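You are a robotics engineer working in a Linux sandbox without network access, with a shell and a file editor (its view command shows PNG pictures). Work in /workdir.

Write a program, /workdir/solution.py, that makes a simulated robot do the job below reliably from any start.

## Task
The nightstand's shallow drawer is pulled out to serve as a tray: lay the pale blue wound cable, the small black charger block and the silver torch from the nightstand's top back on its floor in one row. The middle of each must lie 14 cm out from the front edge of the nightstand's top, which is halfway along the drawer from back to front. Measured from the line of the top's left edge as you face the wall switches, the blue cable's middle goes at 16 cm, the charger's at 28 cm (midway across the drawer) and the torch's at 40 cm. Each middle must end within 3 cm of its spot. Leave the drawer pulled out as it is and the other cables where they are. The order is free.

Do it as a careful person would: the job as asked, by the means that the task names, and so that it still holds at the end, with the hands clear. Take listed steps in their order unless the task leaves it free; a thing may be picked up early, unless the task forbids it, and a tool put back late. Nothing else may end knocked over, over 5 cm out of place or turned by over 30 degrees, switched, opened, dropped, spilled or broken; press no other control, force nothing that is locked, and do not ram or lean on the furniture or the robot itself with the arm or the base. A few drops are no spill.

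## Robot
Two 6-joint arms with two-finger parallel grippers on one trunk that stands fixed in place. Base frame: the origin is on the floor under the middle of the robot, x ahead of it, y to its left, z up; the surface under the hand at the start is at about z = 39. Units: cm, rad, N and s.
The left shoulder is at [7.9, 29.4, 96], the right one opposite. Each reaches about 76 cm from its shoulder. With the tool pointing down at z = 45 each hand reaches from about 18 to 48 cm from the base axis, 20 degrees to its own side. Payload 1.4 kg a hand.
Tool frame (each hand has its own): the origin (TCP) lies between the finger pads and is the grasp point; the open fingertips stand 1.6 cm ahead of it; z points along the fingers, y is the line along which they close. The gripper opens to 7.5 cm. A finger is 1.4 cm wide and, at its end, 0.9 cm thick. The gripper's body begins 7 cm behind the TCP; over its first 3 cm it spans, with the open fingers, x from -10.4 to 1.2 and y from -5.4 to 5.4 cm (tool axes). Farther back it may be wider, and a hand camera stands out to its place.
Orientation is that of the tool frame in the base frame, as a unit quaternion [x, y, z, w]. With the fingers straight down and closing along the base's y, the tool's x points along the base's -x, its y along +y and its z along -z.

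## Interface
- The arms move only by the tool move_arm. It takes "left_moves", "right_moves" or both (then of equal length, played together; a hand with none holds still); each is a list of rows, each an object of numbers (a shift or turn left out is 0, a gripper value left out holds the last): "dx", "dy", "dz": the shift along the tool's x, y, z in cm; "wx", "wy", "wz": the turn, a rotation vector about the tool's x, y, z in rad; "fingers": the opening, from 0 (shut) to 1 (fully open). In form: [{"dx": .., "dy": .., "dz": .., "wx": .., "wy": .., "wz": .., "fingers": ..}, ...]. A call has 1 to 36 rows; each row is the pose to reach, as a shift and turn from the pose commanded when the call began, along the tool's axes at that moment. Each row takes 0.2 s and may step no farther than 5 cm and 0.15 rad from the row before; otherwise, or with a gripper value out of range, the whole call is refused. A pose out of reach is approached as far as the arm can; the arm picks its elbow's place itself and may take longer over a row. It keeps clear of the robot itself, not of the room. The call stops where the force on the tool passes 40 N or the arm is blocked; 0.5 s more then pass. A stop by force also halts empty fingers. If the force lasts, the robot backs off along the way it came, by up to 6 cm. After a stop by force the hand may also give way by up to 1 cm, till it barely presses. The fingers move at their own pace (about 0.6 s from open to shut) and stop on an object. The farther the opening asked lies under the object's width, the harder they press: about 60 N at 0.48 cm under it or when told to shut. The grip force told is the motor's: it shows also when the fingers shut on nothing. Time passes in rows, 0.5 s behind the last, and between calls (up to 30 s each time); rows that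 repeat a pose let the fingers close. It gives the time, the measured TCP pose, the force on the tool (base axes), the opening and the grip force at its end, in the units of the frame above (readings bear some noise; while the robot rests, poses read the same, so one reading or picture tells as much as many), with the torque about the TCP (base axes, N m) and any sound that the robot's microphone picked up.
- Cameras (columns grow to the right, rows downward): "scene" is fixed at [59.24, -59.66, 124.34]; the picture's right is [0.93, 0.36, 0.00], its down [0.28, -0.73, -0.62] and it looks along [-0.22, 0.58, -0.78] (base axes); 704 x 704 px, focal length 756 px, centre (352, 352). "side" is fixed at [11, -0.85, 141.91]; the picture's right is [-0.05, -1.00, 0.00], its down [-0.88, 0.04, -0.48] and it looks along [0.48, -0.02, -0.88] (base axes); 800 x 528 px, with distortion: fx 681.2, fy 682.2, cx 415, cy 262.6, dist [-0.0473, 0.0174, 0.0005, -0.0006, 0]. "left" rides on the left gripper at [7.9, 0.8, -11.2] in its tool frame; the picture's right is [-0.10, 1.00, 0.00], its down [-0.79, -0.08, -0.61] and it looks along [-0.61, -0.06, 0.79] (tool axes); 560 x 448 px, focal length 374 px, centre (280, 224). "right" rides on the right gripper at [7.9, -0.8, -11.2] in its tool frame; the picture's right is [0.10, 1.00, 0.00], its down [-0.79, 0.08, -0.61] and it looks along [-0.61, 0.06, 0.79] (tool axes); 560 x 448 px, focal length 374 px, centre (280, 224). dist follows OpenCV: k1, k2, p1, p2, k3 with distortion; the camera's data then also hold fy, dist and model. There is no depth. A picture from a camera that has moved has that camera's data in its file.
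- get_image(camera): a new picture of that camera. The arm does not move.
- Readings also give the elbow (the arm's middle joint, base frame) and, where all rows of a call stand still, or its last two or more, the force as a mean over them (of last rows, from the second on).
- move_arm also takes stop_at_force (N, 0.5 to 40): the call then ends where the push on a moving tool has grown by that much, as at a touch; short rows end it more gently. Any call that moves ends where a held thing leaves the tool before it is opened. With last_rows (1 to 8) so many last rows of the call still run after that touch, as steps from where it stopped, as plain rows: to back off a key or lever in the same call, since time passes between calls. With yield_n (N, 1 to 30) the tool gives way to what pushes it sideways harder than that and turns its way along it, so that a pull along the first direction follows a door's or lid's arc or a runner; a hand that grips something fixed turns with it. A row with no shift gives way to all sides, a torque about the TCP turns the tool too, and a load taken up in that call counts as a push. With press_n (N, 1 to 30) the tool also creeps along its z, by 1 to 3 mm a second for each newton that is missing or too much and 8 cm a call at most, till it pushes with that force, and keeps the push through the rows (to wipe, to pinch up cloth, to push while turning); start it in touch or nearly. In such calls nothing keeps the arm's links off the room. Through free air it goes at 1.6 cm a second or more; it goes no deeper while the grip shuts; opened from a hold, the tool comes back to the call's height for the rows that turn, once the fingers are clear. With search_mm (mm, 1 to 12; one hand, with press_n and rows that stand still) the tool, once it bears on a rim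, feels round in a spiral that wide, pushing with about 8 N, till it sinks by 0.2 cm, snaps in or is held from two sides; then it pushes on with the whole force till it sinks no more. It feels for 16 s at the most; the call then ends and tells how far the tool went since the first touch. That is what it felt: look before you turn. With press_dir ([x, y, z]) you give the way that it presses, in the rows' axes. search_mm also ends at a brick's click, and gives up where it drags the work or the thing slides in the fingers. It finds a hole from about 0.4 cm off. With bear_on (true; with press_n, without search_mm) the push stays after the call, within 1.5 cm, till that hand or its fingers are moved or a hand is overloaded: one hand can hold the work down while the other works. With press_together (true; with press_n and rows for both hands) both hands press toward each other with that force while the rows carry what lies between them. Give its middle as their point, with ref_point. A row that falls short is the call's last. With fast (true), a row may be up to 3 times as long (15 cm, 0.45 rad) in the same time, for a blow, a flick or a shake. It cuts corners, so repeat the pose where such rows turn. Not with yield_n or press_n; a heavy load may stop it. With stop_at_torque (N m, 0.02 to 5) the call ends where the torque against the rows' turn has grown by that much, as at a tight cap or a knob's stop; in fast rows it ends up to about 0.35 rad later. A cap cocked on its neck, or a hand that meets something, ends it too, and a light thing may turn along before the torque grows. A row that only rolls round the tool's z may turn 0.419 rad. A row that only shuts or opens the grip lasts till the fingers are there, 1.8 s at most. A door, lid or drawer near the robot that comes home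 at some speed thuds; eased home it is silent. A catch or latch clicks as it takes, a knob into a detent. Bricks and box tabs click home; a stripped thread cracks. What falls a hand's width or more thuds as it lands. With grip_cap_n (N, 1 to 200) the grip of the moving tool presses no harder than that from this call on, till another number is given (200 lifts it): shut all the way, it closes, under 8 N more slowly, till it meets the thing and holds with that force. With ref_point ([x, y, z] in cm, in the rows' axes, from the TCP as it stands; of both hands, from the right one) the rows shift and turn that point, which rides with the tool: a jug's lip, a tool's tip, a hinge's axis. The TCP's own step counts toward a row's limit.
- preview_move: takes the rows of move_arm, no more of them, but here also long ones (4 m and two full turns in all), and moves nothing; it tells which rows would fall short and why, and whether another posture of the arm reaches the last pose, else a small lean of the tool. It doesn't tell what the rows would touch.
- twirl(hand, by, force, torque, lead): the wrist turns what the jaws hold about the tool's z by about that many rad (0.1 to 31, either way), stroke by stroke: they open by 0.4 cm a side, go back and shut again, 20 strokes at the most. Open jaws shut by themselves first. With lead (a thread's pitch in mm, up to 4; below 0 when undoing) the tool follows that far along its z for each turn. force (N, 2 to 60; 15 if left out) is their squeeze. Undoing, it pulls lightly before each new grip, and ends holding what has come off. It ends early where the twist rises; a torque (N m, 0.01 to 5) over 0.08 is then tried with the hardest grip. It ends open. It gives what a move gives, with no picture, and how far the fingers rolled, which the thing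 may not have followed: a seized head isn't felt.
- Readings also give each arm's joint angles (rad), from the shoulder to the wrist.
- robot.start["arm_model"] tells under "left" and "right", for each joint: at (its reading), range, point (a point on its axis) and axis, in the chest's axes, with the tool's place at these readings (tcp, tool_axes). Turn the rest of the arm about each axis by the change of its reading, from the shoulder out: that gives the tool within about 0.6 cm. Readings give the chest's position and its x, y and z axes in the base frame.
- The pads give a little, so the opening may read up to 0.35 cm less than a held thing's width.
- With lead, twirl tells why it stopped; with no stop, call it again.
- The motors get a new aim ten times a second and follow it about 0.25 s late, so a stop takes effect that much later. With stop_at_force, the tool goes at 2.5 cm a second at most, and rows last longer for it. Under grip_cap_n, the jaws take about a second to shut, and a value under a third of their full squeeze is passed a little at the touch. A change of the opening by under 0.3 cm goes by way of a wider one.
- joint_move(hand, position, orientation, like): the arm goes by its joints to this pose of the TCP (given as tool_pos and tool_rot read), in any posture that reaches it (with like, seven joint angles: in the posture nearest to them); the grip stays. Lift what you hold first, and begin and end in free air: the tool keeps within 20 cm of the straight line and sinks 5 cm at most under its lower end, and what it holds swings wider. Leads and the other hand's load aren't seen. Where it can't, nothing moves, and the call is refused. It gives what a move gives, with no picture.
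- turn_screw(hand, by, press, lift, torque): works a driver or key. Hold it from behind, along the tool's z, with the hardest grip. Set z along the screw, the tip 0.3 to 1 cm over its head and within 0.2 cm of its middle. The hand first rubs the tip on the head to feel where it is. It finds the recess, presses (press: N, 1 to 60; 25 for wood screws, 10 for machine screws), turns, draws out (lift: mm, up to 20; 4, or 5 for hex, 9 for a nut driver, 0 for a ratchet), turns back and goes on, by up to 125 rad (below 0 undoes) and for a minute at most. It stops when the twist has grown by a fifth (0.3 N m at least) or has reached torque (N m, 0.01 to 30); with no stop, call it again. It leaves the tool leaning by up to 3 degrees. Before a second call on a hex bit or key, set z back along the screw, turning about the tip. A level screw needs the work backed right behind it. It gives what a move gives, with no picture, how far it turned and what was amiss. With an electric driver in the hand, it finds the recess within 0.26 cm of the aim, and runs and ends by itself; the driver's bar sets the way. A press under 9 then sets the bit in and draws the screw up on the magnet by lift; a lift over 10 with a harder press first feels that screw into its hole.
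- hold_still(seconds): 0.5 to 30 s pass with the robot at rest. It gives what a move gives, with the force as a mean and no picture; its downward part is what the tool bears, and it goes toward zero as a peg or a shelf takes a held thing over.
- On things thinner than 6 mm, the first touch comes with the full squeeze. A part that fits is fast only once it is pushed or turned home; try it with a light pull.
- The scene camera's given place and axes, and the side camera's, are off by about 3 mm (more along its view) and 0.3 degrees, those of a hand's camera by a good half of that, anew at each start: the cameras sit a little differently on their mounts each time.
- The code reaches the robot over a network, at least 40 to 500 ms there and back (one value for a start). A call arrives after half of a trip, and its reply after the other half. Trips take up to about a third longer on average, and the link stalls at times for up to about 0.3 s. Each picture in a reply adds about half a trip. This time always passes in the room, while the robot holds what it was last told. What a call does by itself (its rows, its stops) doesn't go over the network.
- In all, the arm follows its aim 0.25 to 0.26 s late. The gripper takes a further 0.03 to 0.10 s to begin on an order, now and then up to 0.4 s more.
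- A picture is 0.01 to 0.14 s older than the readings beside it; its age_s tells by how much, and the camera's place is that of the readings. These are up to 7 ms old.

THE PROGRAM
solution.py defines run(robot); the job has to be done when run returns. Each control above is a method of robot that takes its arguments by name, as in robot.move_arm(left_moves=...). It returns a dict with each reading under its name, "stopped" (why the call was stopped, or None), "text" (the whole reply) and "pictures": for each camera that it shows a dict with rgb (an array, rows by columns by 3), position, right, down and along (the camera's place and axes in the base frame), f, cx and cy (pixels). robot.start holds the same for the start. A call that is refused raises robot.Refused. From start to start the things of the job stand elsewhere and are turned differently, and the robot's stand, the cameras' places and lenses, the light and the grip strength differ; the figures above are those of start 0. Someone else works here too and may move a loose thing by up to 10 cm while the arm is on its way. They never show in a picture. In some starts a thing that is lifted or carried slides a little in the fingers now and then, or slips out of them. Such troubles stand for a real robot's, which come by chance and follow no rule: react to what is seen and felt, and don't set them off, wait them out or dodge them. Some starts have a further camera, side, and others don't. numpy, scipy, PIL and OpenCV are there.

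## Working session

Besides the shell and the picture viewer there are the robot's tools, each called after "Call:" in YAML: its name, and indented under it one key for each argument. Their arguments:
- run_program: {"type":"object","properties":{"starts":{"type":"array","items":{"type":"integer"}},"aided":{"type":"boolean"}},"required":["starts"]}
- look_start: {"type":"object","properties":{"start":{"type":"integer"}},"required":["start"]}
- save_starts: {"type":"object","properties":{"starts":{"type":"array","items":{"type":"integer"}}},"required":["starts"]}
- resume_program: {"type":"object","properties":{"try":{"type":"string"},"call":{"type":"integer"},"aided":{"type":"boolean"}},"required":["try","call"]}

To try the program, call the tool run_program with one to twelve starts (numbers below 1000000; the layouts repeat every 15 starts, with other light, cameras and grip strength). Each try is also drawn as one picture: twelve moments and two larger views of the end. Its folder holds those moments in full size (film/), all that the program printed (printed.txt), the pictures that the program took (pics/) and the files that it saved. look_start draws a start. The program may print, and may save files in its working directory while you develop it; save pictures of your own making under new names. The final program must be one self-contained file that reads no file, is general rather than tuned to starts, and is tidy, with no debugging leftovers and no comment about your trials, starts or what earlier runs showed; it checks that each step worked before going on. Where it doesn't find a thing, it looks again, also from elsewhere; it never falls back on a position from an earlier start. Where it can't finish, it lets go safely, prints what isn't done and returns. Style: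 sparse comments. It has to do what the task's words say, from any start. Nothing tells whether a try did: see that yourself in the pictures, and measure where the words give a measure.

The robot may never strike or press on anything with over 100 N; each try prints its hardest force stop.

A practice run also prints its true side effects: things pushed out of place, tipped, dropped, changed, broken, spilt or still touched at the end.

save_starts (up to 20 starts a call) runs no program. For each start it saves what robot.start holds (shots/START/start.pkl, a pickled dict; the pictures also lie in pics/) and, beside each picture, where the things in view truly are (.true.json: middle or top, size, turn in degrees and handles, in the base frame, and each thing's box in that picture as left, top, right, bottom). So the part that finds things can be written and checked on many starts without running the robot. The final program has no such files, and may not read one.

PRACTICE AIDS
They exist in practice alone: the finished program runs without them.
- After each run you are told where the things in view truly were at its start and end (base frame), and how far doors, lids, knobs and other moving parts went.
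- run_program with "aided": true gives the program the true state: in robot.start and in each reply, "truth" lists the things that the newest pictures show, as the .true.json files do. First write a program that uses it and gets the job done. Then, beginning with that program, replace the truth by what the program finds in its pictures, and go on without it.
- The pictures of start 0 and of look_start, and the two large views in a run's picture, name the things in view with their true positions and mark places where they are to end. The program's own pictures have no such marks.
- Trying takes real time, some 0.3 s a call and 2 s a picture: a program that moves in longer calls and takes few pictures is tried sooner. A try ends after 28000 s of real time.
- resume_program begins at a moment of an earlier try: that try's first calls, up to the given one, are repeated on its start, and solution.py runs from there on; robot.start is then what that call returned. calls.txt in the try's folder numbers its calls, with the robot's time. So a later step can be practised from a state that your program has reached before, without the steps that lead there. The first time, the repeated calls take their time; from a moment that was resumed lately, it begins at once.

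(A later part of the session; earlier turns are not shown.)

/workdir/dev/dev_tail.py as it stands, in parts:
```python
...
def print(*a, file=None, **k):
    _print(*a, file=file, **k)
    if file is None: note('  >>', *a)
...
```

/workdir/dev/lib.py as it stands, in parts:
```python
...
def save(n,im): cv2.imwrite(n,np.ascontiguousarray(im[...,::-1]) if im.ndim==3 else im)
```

Call:
run_program:
  starts: [61209,61210,61211,61212,61213,61214,82506,82507,82508,82509,82510,82511]

```text
start 61209: the program ran to its end; ended at 320 s after 213 calls; force stops 0; side effects: none; picture: runs/043_start61209/film.png
truly, at the start (base frame, cm): charger middle [56.7, 12.0, 53.1], turned -90.0 degrees; nightstand drawer top [38.0, 5.0, 39.0], turned -90.0 degrees; torch middle [62.3, -11.5, 54.2], turned 0.0 degrees; wound cable middle [58.7, 20.9, 52.9], turned 130.0 degrees; small plug middle [61.8, 5.3, 52.3], turned 123.0 degrees; wound cable middle [60.4, -2.1, 53.4], turned -139.0 degrees; wound cable middle [46.8, -12.9, 40.1], turned -90.0 degrees; handset middle [36.4, -52.7, 60.6], turned -90.0 degrees
truly, at the end (base frame, cm): charger middle [38.5, 4.9, 40.1], turned -140.0 degrees; nightstand drawer top [38.0, 5.0, 39.0], turned -90.0 degrees; torch middle [37.3, -8.5, 41.2], turned 53.0 degrees; wound cable middle [38.2, 17.7, 39.9], turned 155.0 degrees; handset cord middle [12.2, -58.3, 55.9]; hash key middle [32.3, -62.8, 58.5], slid to -0.0 (shut 0.0, open 0.2); zero key middle [32.3, -60.6, 58.5], slid to -0.0 (shut 0.0, open 0.2); star key middle [32.3, -58.4, 58.5], slid to -0.0 (shut 0.0, open 0.2); nine key middle [34.7, -62.8, 58.5], slid to -0.0 (shut 0.0, open 0.2); eight key middle [34.7, -60.6, 58.5], slid to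 -0.0 (shut 0.0, open 0.2); seven key middle [34.7, -58.4, 58.5], slid to -0.0 (shut 0.0, open 0.2)
truly, parts that move: hash key slides from 0 (shut) to 2 (open) mm: -0 at the start, -0 to -0 on the way, -0 at the end; zero key slides from 0 (shut) to 2 (open) mm: -0 at the start, -0 to -0 on the way, -0 at the end; star key slides from 0 (shut) to 2 (open) mm: -0 at the start, -0 to -0 on the way, -0 at the end; nine key slides from 0 (shut) to 2 (open) mm: -0 at the start, -0 to -0 on the way, -0 at the end; eight key slides from 0 (shut) to 2 (open) mm: -0 at the start, -0 to -0 on the way, -0 at the end; seven key slides from 0 (shut) to 2 (open) mm: -0 at the start, -0 to -0 on the way, -0 at the end; nightstand drawer slides from 0 (shut) to 300 (open) mm: 300 at the start, 300 to 300 on the way, 300 at the end
The torch does not lie as the survey showed.
The left arm was stopped: stopped in row 4 (left hand): the held thing left the tool; the commanded pose is now the measured one
The fingers got no firm hold of the cable.
Done: the torch lies 1.4 cm from its spot.
Done: the cable lies 0.7 cm from its spot.
Done: the charger lies 0.5 cm from its spot.

start 61210: the program ran to its end; ended at 465 s after 270 calls; force stops 1, the hardest at 40 N; side effects: none; picture: runs/043_start61210/film.png
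truly, at the start (base frame, cm): charger middle [56.7, 7.0, 53.1], turned -90.0 degrees; nightstand drawer top [38.0, 0.1, 39.0], turned -90.0 degrees; torch middle [69.7, -26.1, 54.2], turned 0.0 degrees; wound cable middle [57.4, 19.6, 52.9], turned -10.0 degrees; wound cable middle [60.4, -7.1, 53.4], turned -139.0 degrees; small plug middle [61.8, 0.4, 52.3], turned 123.0 degrees; wound cable middle [46.8, -17.9, 40.1], turned -90.0 degrees; nightstand drawer middle [40.0, 0.1, 41.9], slid to 30.0 (shut 0.0, open 30.0); wide plug middle [73.3, -13.2, 52.4], turned -171.0 degrees; handset middle [36.4, -57.7, 60.6], turned -90.0 degrees
truly, at the end (base frame, cm): charger middle [37.5, 0.0, 40.1], turned -144.0 degrees; nightstand drawer top [38.0, 0.1, 39.0], turned -90.0 degrees; torch middle [38.1, -10.7, 41.2], turned 41.0 degrees; wound cable middle [37.3, 12.5, 39.9], turned -60.0 degrees; handset cord middle [12.2, -63.3, 55.9]; star key middle [32.3, -63.4, 58.5], slid to -0.0 (shut 0.0, open 0.2); zero key middle [32.3, -65.6, 58.5], slid to -0.0 (shut 0.0, open 0.2); hash key middle [32.3, -67.8, 58.5], slid to -0.0 (shut 0.0, open 0.2); seven key middle [34.7, -63.4, 58.5], slid to -0.0 (shut 0.0, open 0.2); eight key middle [34.7, -65.6, 58.5], slid to -0.0 (shut 0.0, open 0.2); handset middle [36.4, -57.7, 60.6], turned -90.0 degrees; nine key middle [34.7, -67.8, 58.5], slid to -0.0 (shut 0.0, open 0.2); four key middle [37.1, -63.4, 58.5], slid to -0.0 (shut 0.0, open 0.2); five key middle [37.1, -65.6, 58.5], slid to -0.0 (shut 0.0, open 0.2)
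truly, parts that move: nightstand drawer slides from 0 (shut) to 300 (open) mm: 300 at the start, 299.9 to 300 on the way, 300 at the end; star key slides from 0 (shut) to 2 (open) mm: -0 at the start, -0 to -0 on the way, -0 at the end; zero key slides from 0 (shut) to 2 (open) mm: -0 at the start, -0 to -0 on the way, -0 at the end; hash key slides from 0 (shut) to 2 (open) mm: -0 at the start, -0 to -0 on the way, -0 at the end; seven key slides from 0 (shut) to 2 (open) mm: -0 at the start, -0 to -0 on the way, -0 at the end; eight key slides from 0 (shut) to 2 (open) mm: -0 at the start, -0 to -0 on the way, -0 at the end; nine key slides from 0 (shut) to 2 (open) mm: -0 at the start, -0 to -0 on the way, -0 at the end; four key slides from 0 (shut) to 2 (open) mm: -0 at the start, -0 to -0 on the way, -0 at the end
The torch does not lie as the survey showed.
The right arm was stopped: stopped in row 3 (right hand): the force on the tool passed its limit at 40 N (the readings are from after the stop); the commanded pose is now the measured one
The way is blocked: the torch goes back.
The left arm was stopped: stopped in row 9 (left hand): the held thing left the tool; the commanded pose is now the measured one
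Done: the torch lies 1.0 cm from its spot.
Done: the cable lies 0.6 cm from its spot.
Done: the charger lies 0.7 cm from its spot.

start 61211: the program ran to its end; ended at 327 s after 179 calls; force stops 0; side effects: none; picture: runs/043_start61211/film.png
truly, at the start (base frame, cm): charger middle [51.7, 2.0, 53.1], turned -90.0 degrees; nightstand drawer top [33.0, -5.0, 39.0], turned -90.0 degrees; torch middle [61.7, -29.4, 54.2], turned 0.0 degrees; wound cable middle [53.2, 10.8, 52.9], turned -121.0 degrees; wound cable middle [55.4, -12.1, 53.4], turned -139.0 degrees; small plug middle [56.8, -4.6, 52.3], turned 123.0 degrees; wound cable middle [41.8, -22.9, 40.1], turned -90.0 degrees; wide plug middle [68.3, -18.2, 52.4], turned -171.0 degrees; nightstand drawer middle [35.0, -5.0, 41.9], slid to 30.0 (shut 0.0, open 30.0); telephone line middle [61.9, -52.9, 54.4]; handset middle [31.4, -62.7, 60.6], turned -90.0 degrees
truly, at the end (base frame, cm): charger middle [33.4, -4.5, 40.1], turned -156.0 degrees; nightstand drawer top [33.0, -5.0, 39.0], turned -90.0 degrees; torch middle [32.2, -15.7, 41.2], turned 34.0 degrees; wound cable middle [33.6, 7.2, 39.9], turned 153.0 degrees; handset cord middle [7.2, -68.3, 55.9]; star key middle [27.3, -68.4, 58.5], slid to -0.0 (shut 0.0, open 0.2); handset middle [31.4, -62.7, 60.6], turned -90.0 degrees; zero key middle [27.3, -70.6, 58.5], slid to -0.0 (shut 0.0, open 0.2); hash key middle [27.3, -72.8, 58.5], slid to -0.0 (shut 0.0, open 0.2); seven key middle [29.7, -68.4, 58.5], slid to -0.0 (shut 0.0, open 0.2); eight key middle [29.7, -70.6, 58.5], slid to -0.0 (shut 0.0, open 0.2); nine key middle [29.7, -72.8, 58.5], slid to -0.0 (shut 0.0, open 0.2); four key middle [32.1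, -68.4, 58.5], slid to -0.0 (shut 0.0, open 0.2); telephone middle [31.5, -67.5, 57.1], turned -90.0 degrees; five key middle [32.1, -70.6, 58.5], slid to -0.0 (shut 0.0, open 0.2); six key middle [32.1, -72.8, 58.5], slid to -0.0 (shut 0.0, open 0.2)
truly, parts that move: nightstand drawer slides from 0 (shut) to 300 (open) mm: 300 at the start, 299.8 to 300 on the way, 300 at the end; star key slides from 0 (shut) to 2 (open) mm: -0 at the start, -0 to -0 on the way, -0 at the end; zero key slides from 0 (shut) to 2 (open) mm: -0 at the start, -0 to -0 on the way, -0 at the end; hash key slides from 0 (shut) to 2 (open) mm: -0 at the start, -0 to -0 on the way, -0 at the end; seven key slides from 0 (shut) to 2 (open) mm: -0 at the start, -0 to -0 on the way, -0 at the end; eight key slides from 0 (shut) to 2 (open) mm: -0 at the start, -0 to -0 on the way, -0 at the end; nine key slides from 0 (shut) to 2 (open) mm: -0 at the start, -0 to -0 on the way, -0 at the end; four key slides from 0 (shut) to 2 (open) mm: -0 at the start, -0 to -0 on the way, -0 at the end
The torch does not lie as the survey showed.
Done: the torch lies 1.3 cm from its spot.
Done: the cable lies 0.6 cm from its spot.
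Done: the charger lies 0.8 cm from its spot.

start 61212: the program ran to its end; ended at 325 s after 206 calls; force stops 0; side effects: none; picture: runs/043_start61212/film.png
truly, at the start (base frame, cm): charger middle [56.7, 12.0, 53.1], turned -90.0 degrees; nightstand drawer top [38.0, 5.0, 39.0], turned -90.0 degrees; torch middle [67.6, -17.1, 54.2], turned 0.0 degrees; wound cable middle [58.6, 22.3, 52.9], turned 85.0 degrees; wound cable middle [60.4, -2.1, 53.4], turned -139.0 degrees; wound cable middle [46.8, -12.9, 40.1], turned -90.0 degrees; nightstand drawer middle [40.0, 5.0, 41.9], slid to 30.0 (shut 0.0, open 30.0); small plug middle [61.8, 5.3, 52.3], turned 123.0 degrees; wide plug middle [73.3, -8.2, 52.4], turned -171.0 degrees; handset middle [36.4, -52.7, 60.6], turned -90.0 degrees
truly, at the end (base frame, cm): charger middle [38.0, 5.5, 40.1], turned -138.0 degrees; nightstand drawer top [38.1, 5.0, 39.0], turned -90.0 degrees; torch middle [38.6, -5.4, 41.1], turned 38.0 degrees; wound cable middle [38.4, 17.8, 39.9], turned 71.0 degrees; handset cord middle [12.2, -58.3, 55.9]; hash key middle [32.3, -62.8, 58.5], slid to -0.0 (shut 0.0, open 0.2); zero key middle [32.3, -60.6, 58.5], slid to -0.0 (shut 0.0, open 0.2); star key middle [32.3, -58.4, 58.5], slid to -0.0 (shut 0.0, open 0.2); nine key middle [34.7, -62.8, 58.5], slid to -0.0 (shut 0.0, open 0.2); eight key middle [34.7, -60.6, 58.5], slid to -0.0 (shut 0.0, open 0.2); seven key middle [34.7, -58.4, 58.5], slid to -0.0 (shut 0.0, open 0.2)
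truly, parts that move: nightstand drawer slides from 0 (shut) to 300 (open) mm: 300 at the start, 299 to 300 on the way, 299 at the end; hash key slides from 0 (shut) to 2 (open) mm: -0 at the start, -0 to -0 on the way, -0 at the end; zero key slides from 0 (shut) to 2 (open) mm: -0 at the start, -0 to -0 on the way, -0 at the end; star key slides from 0 (shut) to 2 (open) mm: -0 at the start, -0 to -0 on the way, -0 at the end; nine key slides from 0 (shut) to 2 (open) mm: -0 at the start, -0 to -0 on the way, -0 at the end; eight key slides from 0 (shut) to 2 (open) mm: -0 at the start, -0 to -0 on the way, -0 at the end; seven key slides from 0 (shut) to 2 (open) mm: -0 at the start, -0 to -0 on the way, -0 at the end; night light switch turns from -4 (shut) to 4 (open) degrees: -4.5 at the start, -4.5 to -4.5 on the way, -4.5 at the end
The right arm was stopped: stopped in row 1 (right hand): the held thing left the tool; the commanded pose is now the measured one
Done: the torch lies 1.3 cm from its spot.
Done: the cable lies 0.8 cm from its spot.
Done: the charger lies 0.5 cm from its spot.

start 61213: the program ran to its end; ended at 374 s after 219 calls; force stops 0; side effects: none; picture: runs/043_start61213/film.png
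truly, at the start (base frame, cm): charger middle [56.7, 2.0, 53.1], turned -90.0 degrees; nightstand drawer top [38.0, -5.0, 39.0], turned -90.0 degrees; torch middle [69.0, -25.8, 54.2], turned 0.0 degrees; wound cable middle [55.1, 14.6, 52.9], turned -180.0 degrees; wound cable middle [60.4, -12.1, 53.4], turned -139.0 degrees; small plug middle [61.8, -4.7, 52.3], turned 123.0 degrees; nightstand drawer middle [40.0, -5.0, 41.9], slid to 30.0 (shut 0.0, open 30.0); wound cable middle [46.8, -22.9, 40.1], turned -90.0 degrees
truly, at the end (base frame, cm): charger middle [38.0, -4.4, 40.1], turned -149.0 degrees; nightstand drawer top [38.0, -5.0, 39.0], turned -90.0 degrees; torch middle [38.0, -16.6, 41.2], turned 22.0 degrees; wound cable middle [37.9, 8.0, 39.9], turned 157.0 degrees; handset cord middle [12.2, -68.3, 55.9]; star key middle [32.3, -68.4, 58.5], slid to -0.0 (shut 0.0, open 0.2); zero key middle [32.3, -70.6, 58.5], slid to -0.0 (shut 0.0, open 0.2); hash key middle [32.3, -72.8, 58.5], slid to -0.0 (shut 0.0, open 0.2); handset middle [36.4, -62.7, 60.6], turned -90.0 degrees; seven key middle [34.7, -68.4, 58.5], slid to -0.0 (shut 0.0, open 0.2); eight key middle [34.7, -70.6, 58.5], slid to -0.0 (shut 0.0, open 0.2); nine key middle [34.7, -72.8, 58.5], slid to -0.0 (shut 0.0, open 0.2)
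truly, parts that move: nightstand drawer slides from 0 (shut) to 300 (open) mm: 300 at the start, 299.9 to 300 on the way, 299.9 at the end; star key slides from 0 (shut) to 2 (open) mm: -0 at the start, -0 to -0 on the way, -0 at the end; zero key slides from 0 (shut) to 2 (open) mm: -0 at the start, -0 to -0 on the way, -0 at the end; hash key slides from 0 (shut) to 2 (open) mm: -0 at the start, -0 to -0 on the way, -0 at the end; seven key slides from 0 (shut) to 2 (open) mm: -0 at the start, -0 to -0 on the way, -0 at the end; eight key slides from 0 (shut) to 2 (open) mm: -0 at the start, -0 to -0 on the way, -0 at the end; nine key slides from 0 (shut) to 2 (open) mm: -0 at the start, -0 to -0 on the way, -0 at the end; four key slides from 0 (shut) to 2 (open) mm: -0 at the start, -0 to -0 on the way, -0 at the end
The torch does not lie as the survey showed.
Done: the torch lies 0.6 cm from its spot.
Done: the cable lies 1.0 cm from its spot.
Done: the charger lies 1.0 cm from its spot.

start 61214: the program ran to its end; ended at 383 s after 253 calls; force stops 0; side effects: none; picture: runs/043_start61214/film.png
truly, at the start (base frame, cm): charger middle [61.7, 7.0, 53.1], turned -90.0 degrees; nightstand drawer top [43.0, 0.0, 39.0], turned -90.0 degrees; torch middle [67.7, -22.6, 54.2], turned 0.0 degrees; wound cable middle [60.5, 15.8, 52.9], turned -83.0 degrees; wound cable middle [65.4, -7.1, 53.4], turned -139.0 degrees; nightstand drawer ring middle [25.8, 0.0, 43.5], turned to 0.0 degrees (shut 0.0, open 100.0); nightstand drawer middle [45.0, 0.0, 41.9], slid to 30.0 (shut 0.0, open 30.0); wound cable middle [51.8, -17.9, 40.1], turned -90.0 degrees; handset middle [41.4, -57.7, 60.6], turned -90.0 degrees; small plug middle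 [66.8, 0.3, 52.3], turned 123.0 degrees
truly, at the end (base frame, cm): charger middle [43.1, 0.1, 40.1], turned -146.0 degrees; nightstand drawer top [43.0, 0.0, 39.0], turned -90.0 degrees; torch middle [42.9, -11.0, 41.2], turned -62.0 degrees; wound cable middle [44.0, 11.1, 39.9], turned 19.0 degrees; handset cord middle [17.2, -63.3, 55.9]; star key middle [37.3, -63.4, 58.5], slid to -0.0 (shut 0.0, open 0.2); zero key middle [37.3, -65.6, 58.5], slid to -0.0 (shut 0.0, open 0.2)
truly, parts that move: nightstand drawer ring turns from 0 (shut) to 100 (open) degrees: 0 at the start, 0 to 0 on the way, 0 at the end; nightstand drawer slides from 0 (shut) to 300 (open) mm: 300 at the start, 299.6 to 300 on the way, 299.7 at the end; star key slides from 0 (shut) to 2 (open) mm: -0 at the start, -0 to -0 on the way, -0 at the end; zero key slides from 0 (shut) to 2 (open) mm: -0 at the start, -0 to -0 on the way, -0 at the end; hash key slides from 0 (shut) to 2 (open) mm: -0 at the start, -0 to -0 on the way, -0 at the end; night light switch turns from -4 (shut) to 4 (open) degrees: -4.5 at the start, -4.5 to -4.5 on the way, -4.5 at the end; window bed lamp switch turns from -4 (shut) to 4 (open) degrees: -4.5 at the start, -4.5 to -4.5 on the way, -4.5 at the end; one key slides from 0 (shut) to 2 (open) mm: -0 at the start, -0 to -0 on the way, -0 at the end
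The right arm was stopped: stopped in row 4 (right hand): the held thing left the tool; the commanded pose is now the measured one
The fingers got no firm hold of the torch.
The torch does not lie as the survey showed.
Done: the torch lies 0.8 cm from its spot.
Done: the cable lies 1.4 cm from its spot.
Done: the charger lies 0.1 cm from its spot.

start 82506: the program ran to its end; ended at 344 s after 202 calls; force stops 0; side effects: none; picture: runs/043_start82506/film.png
truly, at the start (base frame, cm): charger middle [56.7, 2.0, 53.1], turned -90.0 degrees; nightstand drawer top [38.0, -5.0, 39.0], turned -90.0 degrees; torch middle [67.4, -30.6, 54.2], turned 0.0 degrees; wound cable middle [58.7, 12.4, 52.9], turned 166.0 degrees; wound cable middle [60.4, -12.1, 53.4], turned -139.0 degrees; nightstand drawer middle [40.0, -5.0, 41.9], slid to 30.0 (shut 0.0, open 30.0); small plug middle [61.8, -4.7, 52.3], turned 123.0 degrees; nightstand drawer ring middle [20.8, -5.0, 43.5], turned to 0.0 degrees (shut 0.0, open 100.0); wound cable middle [46.8, -22.9, 40.1], turned -90.0 degrees
truly, at the end (base frame, cm): charger middle [38.1, -4.2, 40.1], turned -143.0 degrees; nightstand drawer top [38.0, -5.0, 39.0], turned -90.0 degrees; torch middle [38.1, -16.2, 41.2], turned 34.0 degrees; wound cable middle [38.3, 7.8, 39.9], turned -123.0 degrees; handset cord middle [12.2, -68.3, 55.9]; zero key middle [32.3, -70.6, 58.5], slid to -0.0 (shut 0.0, open 0.2); hash key middle [32.3, -72.8, 58.5], slid to -0.0 (shut 0.0, open 0.2); handset middle [36.4, -62.7, 60.6], turned -90.0 degrees; eight key middle [34.7, -70.6, 58.5], slid to -0.0 (shut 0.0, open 0.2); nine key middle [34.7, -72.8, 58.5], slid to -0.0 (shut 0.0, open 0.2)
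truly, parts that move: nightstand drawer slides from 0 (shut) to 300 (open) mm: 300 at the start, 299.9 to 300 on the way, 300 at the end; nightstand drawer ring turns from 0 (shut) to 100 (open) degrees: 0 at the start, 0 to 0 on the way, 0 at the end; zero key slides from 0 (shut) to 2 (open) mm: -0 at the start, -0 to -0 on the way, -0 at the end; hash key slides from 0 (shut) to 2 (open) mm: -0 at the start, -0 to -0 on the way, -0 at the end; eight key slides from 0 (shut) to 2 (open) mm: -0 at the start, -0 to -0 on the way, -0 at the end; nine key slides from 0 (shut) to 2 (open) mm: -0 at the start, -0 to -0 on the way, -0 at the end; wall bed lamp switch turns from -4 (shut) to 4 (open) degrees: -4.5 at the start, -4.5 to -4.5 on the way, -4.5 at the end; room light switch turns from -4 (shut) to 4 (open) degrees: 4.5 at the start, 4.5 to 4.5 on the way, 4.5 at the end
The fingers got no firm hold of the torch.
The right arm was stopped: stopped in row 2 (right hand): the held thing left the tool; the commanded pose is now the measured one
Done: the torch lies 0.3 cm from its spot.
Done: the cable lies 0.6 cm from its spot.
Done: the charger lies 0.9 cm from its spot.

start 82507: the program ran to its end; ended at 302 s after 180 calls; force stops 0; side effects: none; picture: runs/043_start82507/film.png
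truly, at the start (base frame, cm): charger middle [56.7, 7.0, 53.1], turned -90.0 degrees; nightstand drawer top [38.0, 0.1, 39.0], turned -90.0 degrees; torch middle [66.8, -22.0, 54.2], turned 0.0 degrees; wound cable middle [58.0, 15.2, 52.9], turned 128.0 degrees; wound cable middle [60.4, -7.1, 53.4], turned -139.0 degrees; small plug middle [61.8, 0.4, 52.3], turned 123.0 degrees; wound cable middle [46.8, -17.9, 40.1], turned -90.0 degrees; wide plug middle [73.3, -13.2, 52.4], turned -171.0 degrees; handset middle [36.4, -57.7, 60.6], turned -90.0 degrees; telephone line middle [66.9, -47.9, 54.4]; nightstand drawer middle [40.0, 0.1, 41.9], slid to 30.0 (shut 0.0, open 30.0); nightstand drawer ring middle [20.8, 0.1, 43.5], turned to 0.0 degrees (shut 0.0, open 100.0)
truly, at the end (base frame, cm): charger middle [38.1, 0.0, 40.1], turned -148.0 degrees; nightstand drawer top [38.0, 0.1, 39.0], turned -90.0 degrees; torch middle [37.7, -10.7, 41.2], turned 25.0 degrees; wound cable middle [37.8, 13.1, 39.9], turned -129.0 degrees; handset cord middle [12.2, -63.3, 55.9]; hash key middle [32.3, -67.8, 58.5], slid to -0.0 (shut 0.0, open 0.2); handset middle [36.4, -57.7, 60.6], turned -90.0 degrees; nine key middle [34.7, -67.8, 58.5], slid to -0.0 (shut 0.0, open 0.2)
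truly, parts that move: nightstand drawer slides from 0 (shut) to 300 (open) mm: 300 at the start, 300 to 300 on the way, 300 at the end; nightstand drawer ring turns from 0 (shut) to 100 (open) degrees: 0 at the start, 0 to 0 on the way, 0 at the end; hash key slides from 0 (shut) to 2 (open) mm: -0 at the start, -0 to -0 on the way, -0 at the end; nine key slides from 0 (shut) to 2 (open) mm: -0 at the start, -0 to -0 on the way, -0 at the end; night light switch turns from -4 (shut) to 4 (open) degrees: -4.5 at the start, -4.5 to -4.5 on the way, -4.5 at the end; window bed lamp switch turns from -4 (shut) to 4 (open) degrees: -4.5 at the start, -4.5 to -4.5 on the way, -4.5 at the end; wall bed lamp switch turns from -4 (shut) to 4 (open) degrees: -4.5 at the start, -4.5 to -4.5 on the way, -4.5 at the end; please clean switch turns from -4 (shut) to 4 (open) degrees: -4.5 at the start, -4.5 to -4.5 on the way, -4.5 at the end
The torch does not lie as the survey showed.
The left arm was stopped: stopped in row 5 (left hand): the held thing left the tool; the commanded pose is now the measured one
Done: the torch lies 1.1 cm from its spot.
Done: the cable lies 0.6 cm from its spot.
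Done: the charger lies 0.1 cm from its spot.

start 82508: the program ran to its end; ended at 258 s after 186 calls; force stops 0; side effects: none; picture: runs/043_start82508/film.png
truly, at the start (base frame, cm): charger middle [51.7, 12.0, 53.1], turned -90.0 degrees; nightstand drawer top [33.0, 5.1, 39.0], turned -90.0 degrees; torch middle [64.1, -16.0, 54.2], turned 0.0 degrees; wound cable middle [53.4, 22.2, 52.9], turned 125.0 degrees; wound cable middle [55.4, -2.1, 53.4], turned -139.0 degrees; small plug middle [56.8, 5.4, 52.3], turned 123.0 degrees; wound cable middle [41.8, -12.9, 40.1], turned -90.0 degrees; nightstand drawer middle [35.0, 5.1, 41.9], slid to 30.0 (shut 0.0, open 30.0); wide plug middle [68.3, -8.2, 52.4], turned -171.0 degrees; nightstand drawer ring middle [15.8, 5.1, 43.5], turned to 0.0 degrees (shut 0.0, open 100.0)
truly, at the end (base frame, cm): charger middle [33.6, 4.6, 40.1], turned -113.0 degrees; nightstand drawer top [33.0, 5.1, 39.0], turned -90.0 degrees; torch middle [32.8, -6.3, 41.2], turned 29.0 degrees; wound cable middle [33.5, 17.1, 39.9], turned 136.0 degrees; handset cord middle [7.2, -58.3, 55.9]; hash key middle [27.3, -62.8, 58.5], slid to -0.0 (shut 0.0, open 0.2); zero key middle [27.3, -60.6, 58.5], slid to -0.0 (shut 0.0, open 0.2); star key middle [27.3, -58.4, 58.5], slid to -0.0 (shut 0.0, open 0.2); nine key middle [29.7, -62.8, 58.5], slid to -0.0 (shut 0.0, open 0.2); eight key middle [29.7, -60.6, 58.5], slid to -0.0 (shut 0.0, open 0.2); seven key middle [29.7, -58.4, 58.5], slid to -0.0 (shut 0.0, open 0.2); handset middle [31.4, -52.7, 60.6], turned -90.0 degrees; six key middle [32.1, -62.8, 58.5], slid to -0.0 (shut 0.0, open 0.2); five key middle [32.1, -60.6, 58.5], slid to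 -0.0 (shut 0.0, open 0.2); four key middle [32.1, -58.4, 58.5], slid to -0.0 (shut 0.0, open 0.2); telephone middle [31.5, -57.5, 57.1], turned -90.0 degrees
truly, parts that move: nightstand drawer slides from 0 (shut) to 300 (open) mm: 300 at the start, 299.9 to 300 on the way, 299.9 at the end; nightstand drawer ring turns from 0 (shut) to 100 (open) degrees: 0 at the start, 0 to 0 on the way, 0 at the end; zero key slides from 0 (shut) to 2 (open) mm: -0 at the start, -0 to -0 on the way, -0 at the end; star key slides from 0 (shut) to 2 (open) mm: -0 at the start, -0 to -0 on the way, -0 at the end; seven key slides from 0 (shut) to 2 (open) mm: -0 at the start, -0 to -0 on the way, -0 at the end; hash key slides from 0 (shut) to 2 (open) mm: -0 at the start, -0 to -0 on the way, -0 at the end; nine key slides from 0 (shut) to 2 (open) mm: -0 at the start, -0 to -0 on the way, -0 at the end; eight key slides from 0 (shut) to 2 (open) mm: -0 at the start, -0 to -0 on the way, -0 at the end
The torch does not lie as the survey showed.
Done: the torch lies 0.8 cm from its spot.
Done: the cable lies 0.1 cm from its spot.
Done: the charger lies 0.5 cm from its spot.

start 82509: the program ran to its end; ended at 308 s after 200 calls; force stops 0; side effects: none; picture: runs/043_start82509/film.png
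truly, at the start (base frame, cm): charger middle [56.7, 12.0, 53.1], turned -90.0 degrees; nightstand drawer top [38.0, 5.0, 39.0], turned -90.0 degrees; torch middle [62.3, -11.5, 54.2], turned 0.0 degrees; wound cable middle [58.7, 20.9, 52.9], turned 130.0 degrees; wound cable middle [60.4, -2.1, 53.4], turned -139.0 degrees; wound cable middle [46.8, -12.9, 40.1], turned -90.0 degrees; nightstand drawer middle [40.0, 5.0, 41.9], slid to 30.0 (shut 0.0, open 30.0); small plug middle [61.8, 5.3, 52.3], turned 123.0 degrees; nightstand drawer ring middle [20.8, 5.0, 43.5], turned to 0.0 degrees (shut 0.0, open 100.0); wide plug middle [73.3, -8.2, 52.4], turned -171.0 degrees
truly, at the end (base frame, cm): charger middle [38.5, 5.3, 40.1], turned -140.0 degrees; nightstand drawer top [38.0, 5.0, 39.0], turned -90.0 degrees; torch middle [38.9, -6.4, 41.2], turned 38.0 degrees; wound cable middle [38.0, 18.1, 39.9], turned 155.0 degrees; handset cord middle [12.2, -58.3, 55.9]
truly, parts that move: nightstand drawer slides from 0 (shut) to 300 (open) mm: 300 at the start, 299.9 to 300 on the way, 300 at the end; nightstand drawer ring turns from 0 (shut) to 100 (open) degrees: 0 at the start, 0 to 0 on the way, 0 at the end
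The left arm was stopped: stopped in row 4 (left hand): the held thing left the tool; the commanded pose is now the measured one
The fingers got no firm hold of the cable.
Done: the torch lies 1.3 cm from its spot.
Done: the cable lies 1.0 cm from its spot.
Done: the charger lies 0.6 cm from its spot.

start 82510: the program ran to its end; ended at 366 s after 210 calls; force stops 0; side effects: none; picture: runs/043_start82510/film.png
truly, at the start (base frame, cm): charger middle [56.7, 7.0, 53.1], turned -90.0 degrees; nightstand drawer top [38.0, 0.1, 39.0], turned -90.0 degrees; torch middle [69.7, -26.1, 54.2], turned 0.0 degrees; wound cable middle [57.4, 19.6, 52.9], turned -10.0 degrees; wound cable middle [60.4, -7.1, 53.4], turned -139.0 degrees; small plug middle [61.8, 0.4, 52.3], turned 123.0 degrees; wound cable middle [46.8, -17.9, 40.1], turned -90.0 degrees; nightstand drawer middle [40.0, 0.1, 41.9], slid to 30.0 (shut 0.0, open 30.0); wide plug middle [73.3, -13.2, 52.4], turned -171.0 degrees; nightstand drawer ring middle [20.8, 0.1, 43.5], turned to 0.0 degrees (shut 0.0, open 100.0); handset middle [36.4, -57.7, 60.6], turned -90.0 degrees; telephone line middle [66.9, -47.9, 54.4]
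truly, at the end (base frame, cm): charger middle [37.9, 0.0, 40.1], turned -142.0 degrees; nightstand drawer top [38.0, 0.1, 39.0], turned -90.0 degrees; torch middle [38.2, -12.0, 41.2], turned 28.0 degrees; wound cable middle [37.8, 12.1, 39.9], turned 25.0 degrees; handset cord middle [12.2, -63.3, 55.9]; hash key middle [32.3, -67.8, 58.5], slid to -0.0 (shut 0.0, open 0.2); handset middle [36.4, -57.7, 60.6], turned -90.0 degrees; nine key middle [34.7, -67.8, 58.5], slid to -0.0 (shut 0.0, open 0.2); six key middle [37.1, -67.8, 58.5], slid to -0.0 (shut 0.0, open 0.2)
truly, parts that move: nightstand drawer slides from 0 (shut) to 300 (open) mm: 300 at the start, 300 to 300 on the way, 300 at the end; nightstand drawer ring turns from 0 (shut) to 100 (open) degrees: 0 at the start, 0 to 0 on the way, 0 at the end; hash key slides from 0 (shut) to 2 (open) mm: -0 at the start, -0 to -0 on the way, -0 at the end; nine key slides from 0 (shut) to 2 (open) mm: -0 at the start, -0 to -0 on the way, -0 at the end; night light switch turns from -4 (shut) to 4 (open) degrees: -4.5 at the start, -4.5 to -4.5 on the way, -4.5 at the end; window bed lamp switch turns from -4 (shut) to 4 (open) degrees: -4.5 at the start, -4.5 to -4.5 on the way, -4.5 at the end; wall bed lamp switch turns from -4 (shut) to 4 (open) degrees: -4.5 at the start, -4.5 to -4.5 on the way, -4.5 at the end; room light switch turns from -4 (shut) to 4 (open) degrees: 4.5 at the start, 4.5 to 4.5 on the way, 4.5 at the end
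Done: the torch lies 0.6 cm from its spot.
Done: the cable lies 0.2 cm from its spot.
Done: the charger lies 0.2 cm from its spot.

start 82511: the program ran to its end; ended at 189 s after 123 calls; force stops 0; side effects: none; picture: runs/043_start82511/film.png
truly, at the start (base frame, cm): charger middle [51.7, 2.0, 53.1], turned -90.0 degrees; nightstand drawer top [33.0, -5.0, 39.0], turned -90.0 degrees; torch middle [61.7, -29.4, 54.2], turned 0.0 degrees; wound cable middle [53.2, 10.8, 52.9], turned -121.0 degrees; wound cable middle [55.4, -12.1, 53.4], turned -139.0 degrees; small plug middle [56.8, -4.6, 52.3], turned 123.0 degrees; wound cable middle [41.8, -22.9, 40.1], turned -90.0 degrees; handset middle [31.4, -62.7, 60.6], turned -90.0 degrees; nightstand drawer middle [35.0, -5.0, 41.9], slid to 30.0 (shut 0.0, open 30.0); wide plug middle [68.3, -18.2, 52.4], turned -171.0 degrees
truly, at the end (base frame, cm): charger middle [32.8, -4.0, 40.1], turned -88.0 degrees; nightstand drawer top [33.0, -5.0, 39.0], turned -90.0 degrees; torch middle [34.7, -16.4, 41.2], turned -57.0 degrees; wound cable middle [33.3, 7.2, 39.9], turned -142.0 degrees; handset cord middle [7.2, -68.3, 55.9]; star key middle [27.3, -68.4, 58.5], slid to -0.0 (shut 0.0, open 0.2); handset middle [31.4, -62.7, 60.6], turned -90.0 degrees; zero key middle [27.3, -70.6, 58.5], slid to -0.0 (shut 0.0, open 0.2); hash key middle [27.3, -72.8, 58.5], slid to -0.0 (shut 0.0, open 0.2); seven key middle [29.7, -68.4, 58.5], slid to -0.0 (shut 0.0, open 0.2); eight key middle [29.7, -70.6, 58.5], slid to -0.0 (shut 0.0, open 0.2); nine key middle [29.7, -72.8, 58.5], slid to -0.0 (shut 0.0, open 0.2); four key middle [32.1, -68.4, 58.5], slid to -0.0 (shut 0.0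, open 0.2); telephone middle [31.5, -67.5, 57.1], turned -90.0 degrees; five key middle [32.1, -70.6, 58.5], slid to -0.0 (shut 0.0, open 0.2); six key middle [32.1, -72.8, 58.5], slid to -0.0 (shut 0.0, open 0.2)
truly, parts that move: nightstand drawer slides from 0 (shut) to 300 (open) mm: 300 at the start, 300 to 300 on the way, 300 at the end; star key slides from 0 (shut) to 2 (open) mm: -0 at the start, -0 to -0 on the way, -0 at the end; zero key slides from 0 (shut) to 2 (open) mm: -0 at the start, -0 to -0 on the way, -0 at the end; hash key slides from 0 (shut) to 2 (open) mm: -0 at the start, -0 to -0 on the way, -0 at the end; seven key slides from 0 (shut) to 2 (open) mm: -0 at the start, -0 to -0 on the way, -0 at the end; eight key slides from 0 (shut) to 2 (open) mm: -0 at the start, -0 to -0 on the way, -0 at the end; nine key slides from 0 (shut) to 2 (open) mm: -0 at the start, -0 to -0 on the way, -0 at the end; four key slides from 0 (shut) to 2 (open) mm: -0 at the start, -0 to -0 on the way, -0 at the end
Done: the torch lies 1.7 cm from its spot.
Done: the cable lies 0.5 cm from its spot.
Done: the charger lies 0.7 cm from its spot.
```

View /workdir/runs/043_start61210/film.png

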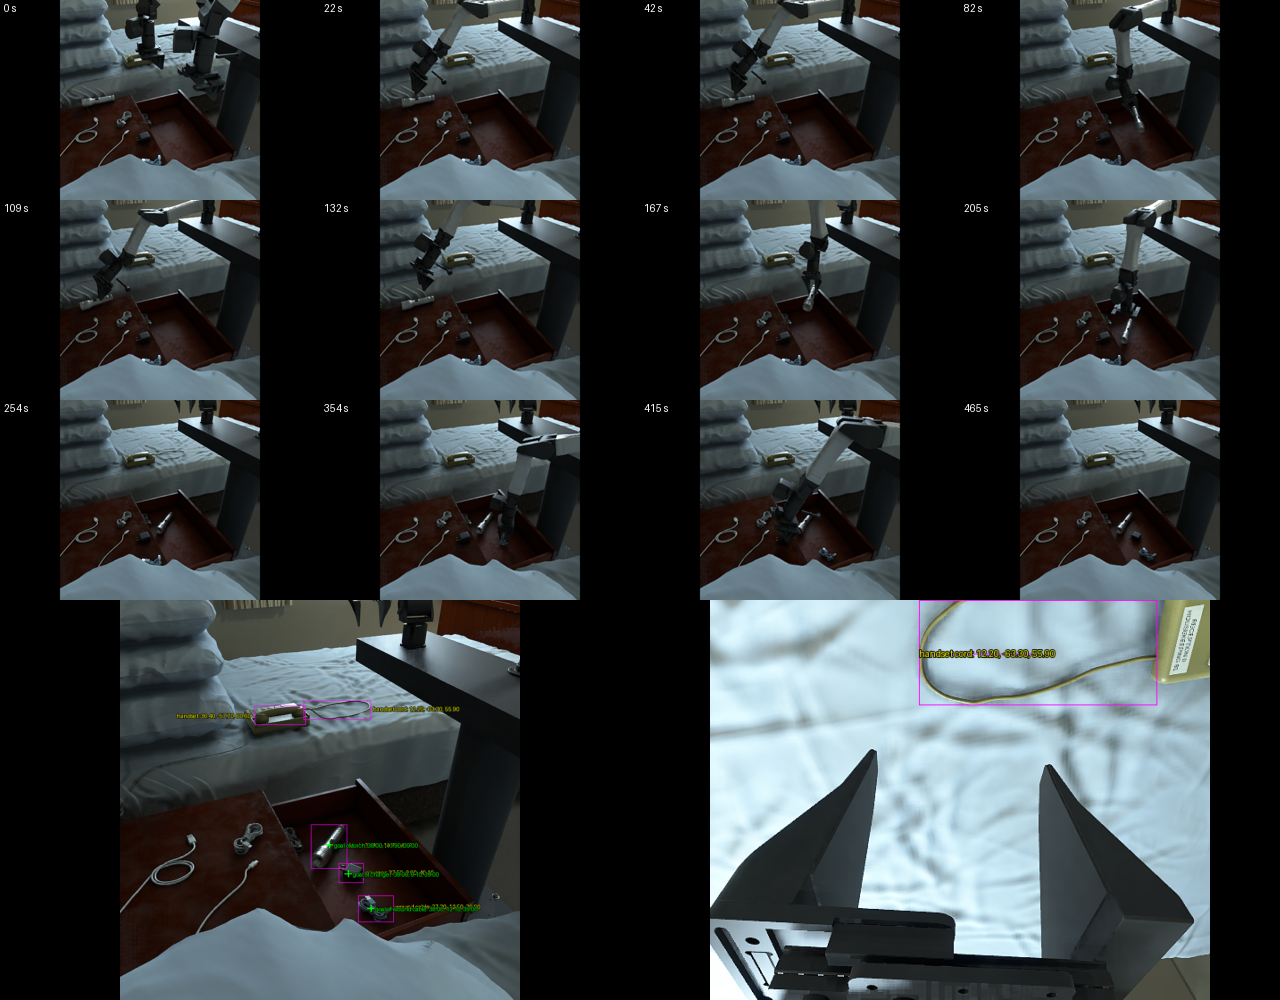

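```bash
cd /workdir/runs/043_start61210; ls; ls film pics | head -80; wc -l calls.txt; grep -n -i -E "stop|force" calls.txt | head; sed -n 1,110p calls.txt | cut -c1-160
```

```text
calls.txt
film
film.png
pics
printed.txt
solution.py
film:
00_0s.png
01_22s.png
02_42s.png
03_82s.png
04_109s.png
05_132s.png
06_167s.png
07_205s.png
08_254s.png
09_354s.png
10_415s.png
11_465s.png

pics:
000_left.json
000_left.png
000_right.json
000_right.png
000_scene.json
000_scene.png
000_side.json
000_side.png
006_scene.json
006_scene.png
007_side.json
007_side.png
013_right.json
013_right.png
018_scene.json
018_scene.png
019_side.json
019_side.png
025_right.json
025_right.png
028_right.json
028_right.png
085_scene.json
085_scene.png
086_side.json
086_side.png
091_right.json
091_right.png
094_right.json
094_right.png
134_scene.json
134_scene.png
135_side.json
135_side.png
140_right.json
140_right.png
143_right.json
143_right.png
177_scene.json
177_scene.png
178_side.json
178_side.png
182_left.json
182_left.png
186_left.json
186_left.png
214_scene.json
214_scene.png
215_side.json
215_side.png
220_left.json
220_left.png
224_left.json
224_left.png
260_scene.json
260_scene.png
261_side.json
261_side.png
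265_left.json
265_left.png
268_left.json
268_left.png
308_scene.json
308_scene.png
309_side.json
270 calls.txt
1 1.7 s move_arm
2 4.1 s joint_move
3 5.9 s move_arm
4 8.3 s joint_move
5 8.6 s get_image
6 9.1 s get_image
7 16.7 s joint_move
8 20.8 s move_arm
9 22.0 s move_arm
10 22.3 s get_image
11 23.7 s move_arm
12 27.7 s move_arm
13 30.1 s joint_move
14 30.6 s get_image
15 31.1 s get_image
16 36.4 s joint_move
17 40.4 s move_arm
18 41.7 s move_arm
19 42.0 s get_image
20 43.5 s move_arm
21 45.1 s move_arm
22 45.4 s get_image
23 46.9 s move_arm
24 48.1 s move_arm
25 49.3 s move_arm
26 50.5 s move_arm
27 51.7 s move_arm
28 52.9 s move_arm
29 54.1 s move_arm
30 55.4 s move_arm
31 56.6 s move_arm
32 57.8 s move_arm
33 59.0 s move_arm
34 60.2 s move_arm
35 61.4 s move_arm
36 62.6 s move_arm
37 63.8 s move_arm
38 66.2 s move_arm
39 67.9 s move_arm
40 70.0 s move_arm
41 71.2 s move_arm
42 76.4 s move_arm
43 78.3 s move_arm
44 81.9 s move_arm
45 83.5 s move_arm
46 84.9 s move_arm
47 86.7 s hold_still
48 88.3 s move_arm
49 91.7 s move_arm
50 97.0 s move_arm
51 98.6 s move_arm
52 99.8 s move_arm
53 101.4 s move_arm
54 102.6 s move_arm
55 103.8 s move_arm
56 105.0 s move_arm
57 106.2 s move_arm
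58 107.4 s move_arm
59 108.6 s move_arm
60 109.8 s move_arm
61 111.0 s move_arm
62 113.5 s move_arm
63 114.7 s move_arm
64 115.9 s move_arm
65 119.9 s move_arm
66 122.2 s joint_move
67 122.5 s get_image
68 123.0 s get_image
69 128.4 s joint_move
70 132.0 s move_arm
71 133.2 s move_arm
72 133.5 s get_image
73 134.9 s move_arm
74 136.6 s move_arm
75 136.9 s get_image
76 138.3 s move_arm
77 139.5 s move_arm
78 140.7 s move_arm
79 141.9 s move_arm
80 143.1 s move_arm
81 144.3 s move_arm
82 145.5 s move_arm
83 146.7 s move_arm
84 147.9 s move_arm
85 149.2 s move_arm
86 150.4 s move_arm
87 151.6 s move_arm
88 152.8 s move_arm
89 155.8 s move_arm
90 157.4 s move_arm
91 159.1 s move_arm
92 160.3 s move_arm
93 165.5 s move_arm
94 166.5 s move_arm
95 170.3 s move_arm
96 171.5 s move_arm
97 172.7 s move_arm
98 173.9 s move_arm
99 175.1 s move_arm
100 176.3 s move_arm
101 177.6 s move_arm
102 178.8 s move_arm
103 180.0 s move_arm
104 182.4 s move_arm
105 183.6 s move_arm
106 186.4 s move_arm
107 190.2 s move_arm
108 192.6 s joint_move
109 192.9 s get_image
110 193.4 s get_image
```

```bash
cd /workdir/runs/043_start61210; python -c "
from PIL import Image
a=Image.open('film/03_82s.png');b=Image.open('film/06_167s.png');print(a.size)
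import numpy as np
def g(i):
    w,h=i.size
    c=i.crop((int(w*.3),int(h*.2),int(w*.85),int(h*.8))).resize((660,720),Image.LANCZOS).convert('RGB')
    return Image.fromarray((255*(np.asarray(c)/255.)**.6).astype('uint8'))
o=Image.new('RGB',(1320,720));o.paste(g(a),(0,0));o.paste(g(b),(660,0));o.save('/tmp/cmp.png')"; cat /workdir/dev/dev_tail.py
```

```text
(640, 400)


import pickle, time
np.set_printoptions(precision=1, suppress=True, linewidth=200)
LOG, TR, ST = [], {}, dict(pics=0)
def truth_things(reply):
    out = {}
    for t in reply.get('truth', []):
        n = t['name']
        if n == 'wound cable': n = {7.4: 'cable', 9.6: 'white', 10.2: 'dark'}.get(max(t['size']), 'other')
        if n == 'nightstand drawer': n = 'floor' if 'top' in t else 'drawer'
        out[n] = t
    return out
def tplace(name):
    t = TR.get(name)
    return t and Frame(np.array(t['centre'][:2]), t['yaw'] + (90 if name == 'charger' else 0), TOP_Z if t['centre'][2] > 48 else FLOOR_Z)
def note(*a):
    with open('trace.txt', 'a') as f: print(*a, file=f)
def _view(self, camera):
    r = self.robot.get_image(camera=camera); TR.update(truth_things(r))
    LOG.append(dict(cam=camera, pic=r['pictures'][camera], truth=dict(TR), poses={h: a.pose.copy() for h, a in self.arms.items()}, gaps={h: a.gap for h, a in self.arms.items()}))
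    return View(r['pictures'][camera], self.arms.get(camera))
Job.view = _view
def wrapf(owner, name, after):
    f = getattr(owner, name) if not isinstance(owner, dict) else owner[name]
    def g(*a, **k):
        r = f(*a, **k); after(r, *a, **k); return r
    if isinstance(owner, dict): owner[name] = g
    else: setattr(owner, name, g)
def a_survey(r, self, thorough):
    out = []
    for n in FROM_LEFT:
        p, t = self.places.get(n), tplace(n)
        out.append(f"{n[:5]} " + ("None" if p is None else f"{p.xy}{p.yaw:.0f} m{self.miss(n):.1f}" + (f" e{np.linalg.norm(p.xy - t.xy):.1f}/{wrap(p.yaw - t.yaw):.0f}" if t else "")))
    note(f"#{len(LOG)} survey{'T' if thorough else ''}", *out, 'D', [v for k, v in TR.get('drawer', {}).items() if k in ('slid', 'slid_to', 'travel', 'joint')] or TR.get('floor', {}).get('top'))
wrapf(Job, 'survey', a_survey)
wrapf(globals(), 'plan', lambda r, room, name, place, failed: note('  plan', name, r and (r.grasp.hand[0], r.grasp.pose, round(r.grasp.gap, 1), r.release[:4], round(r.cost))))
def a_sight(r, view, name, place, least):
    t = tplace(name); LOG[-1].update(name=name, expect=(place.xy, place.yaw, place.z), seen=r and (r.xy, r.yaw, r.z))
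    hd = LOG[-1]['poses'][LOG[-1]['cam']][3]
    note(f'  #{len(LOG)} sight', r and (turned(r.xy - place.xy, -hd), round(wrap(r.yaw - place.yaw)), round(r.z - place.z, 1)), 'vs truth', r and t and (turned(r.xy - t.xy, -hd), round(wrap(r.yaw - t.yaw))))
wrapf(globals(), 'sight', a_sight)
wrapf(Arm, 'touch_down', lambda r, self, goal: note('  touch', r and round(r, 2), (self.pose - goal)))
wrapf(Arm, 'set_gap', lambda r, self, gap, lift=0, **k: note('  gap', self.gap, self.pose - self.aim))
def a_follow(r, self, poses, gaps, **k):
    if self.gap < 4.6 and not len(gaps) and len(poses) > 3: note('   carry', round(self.gap, 2), 'z', round(self.pose[2]))
wrapf(Arm, 'follow', a_follow)
_print = print
def print(*a, file=None, **k):
    _print(*a, file=file, **k)
    if file is None: note('  >>', *a)
_run = run
def run(robot):
    robot.start['pictures'] = dict.fromkeys(['scene'] if NO_SIDE else ['scene', 'side'])
    try: _run(robot)
    finally: pickle.dump(LOG, open('log.pkl', 'wb'))
```

View /tmp/cmp.png

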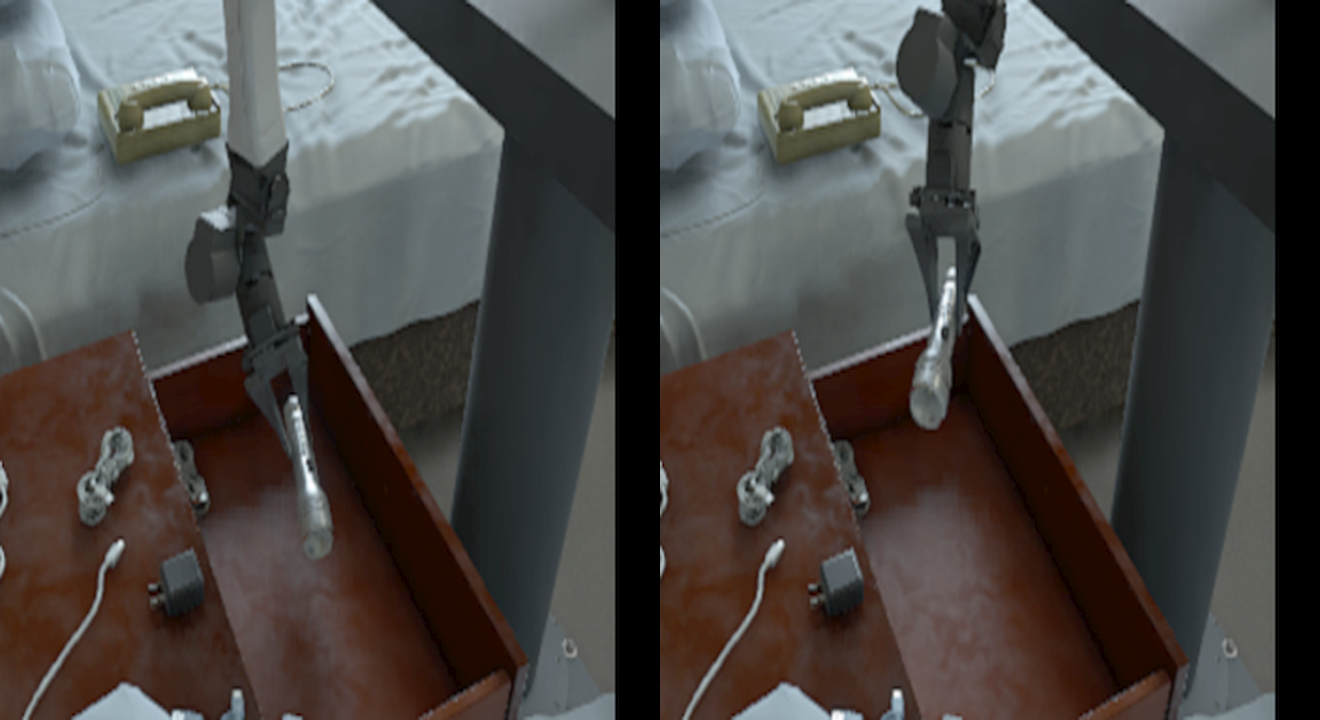

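```bash
cd /workdir; cp solution.py /workdir/dev/final_v2.py; cat > solution.py <<'EOF'
def run(robot):
    s = robot.start
    for k in ("right_tool_pos", "right_tool_rot", "right_ft_force", "right_wrist_torque", "right_finger_gap", "right_joint angles", "right_elbow", "stopped"):
        print(k, s.get(k))
    print(s.get("text", "")[:600])
    for cam in ("scene", "side", "right", "left"):
        r = robot.get_image(camera=cam)
        for t in r.get("truth", []):
            if t["name"] in ("torch",):
                print(cam, t)
EOF
```

```text
(no output)
```

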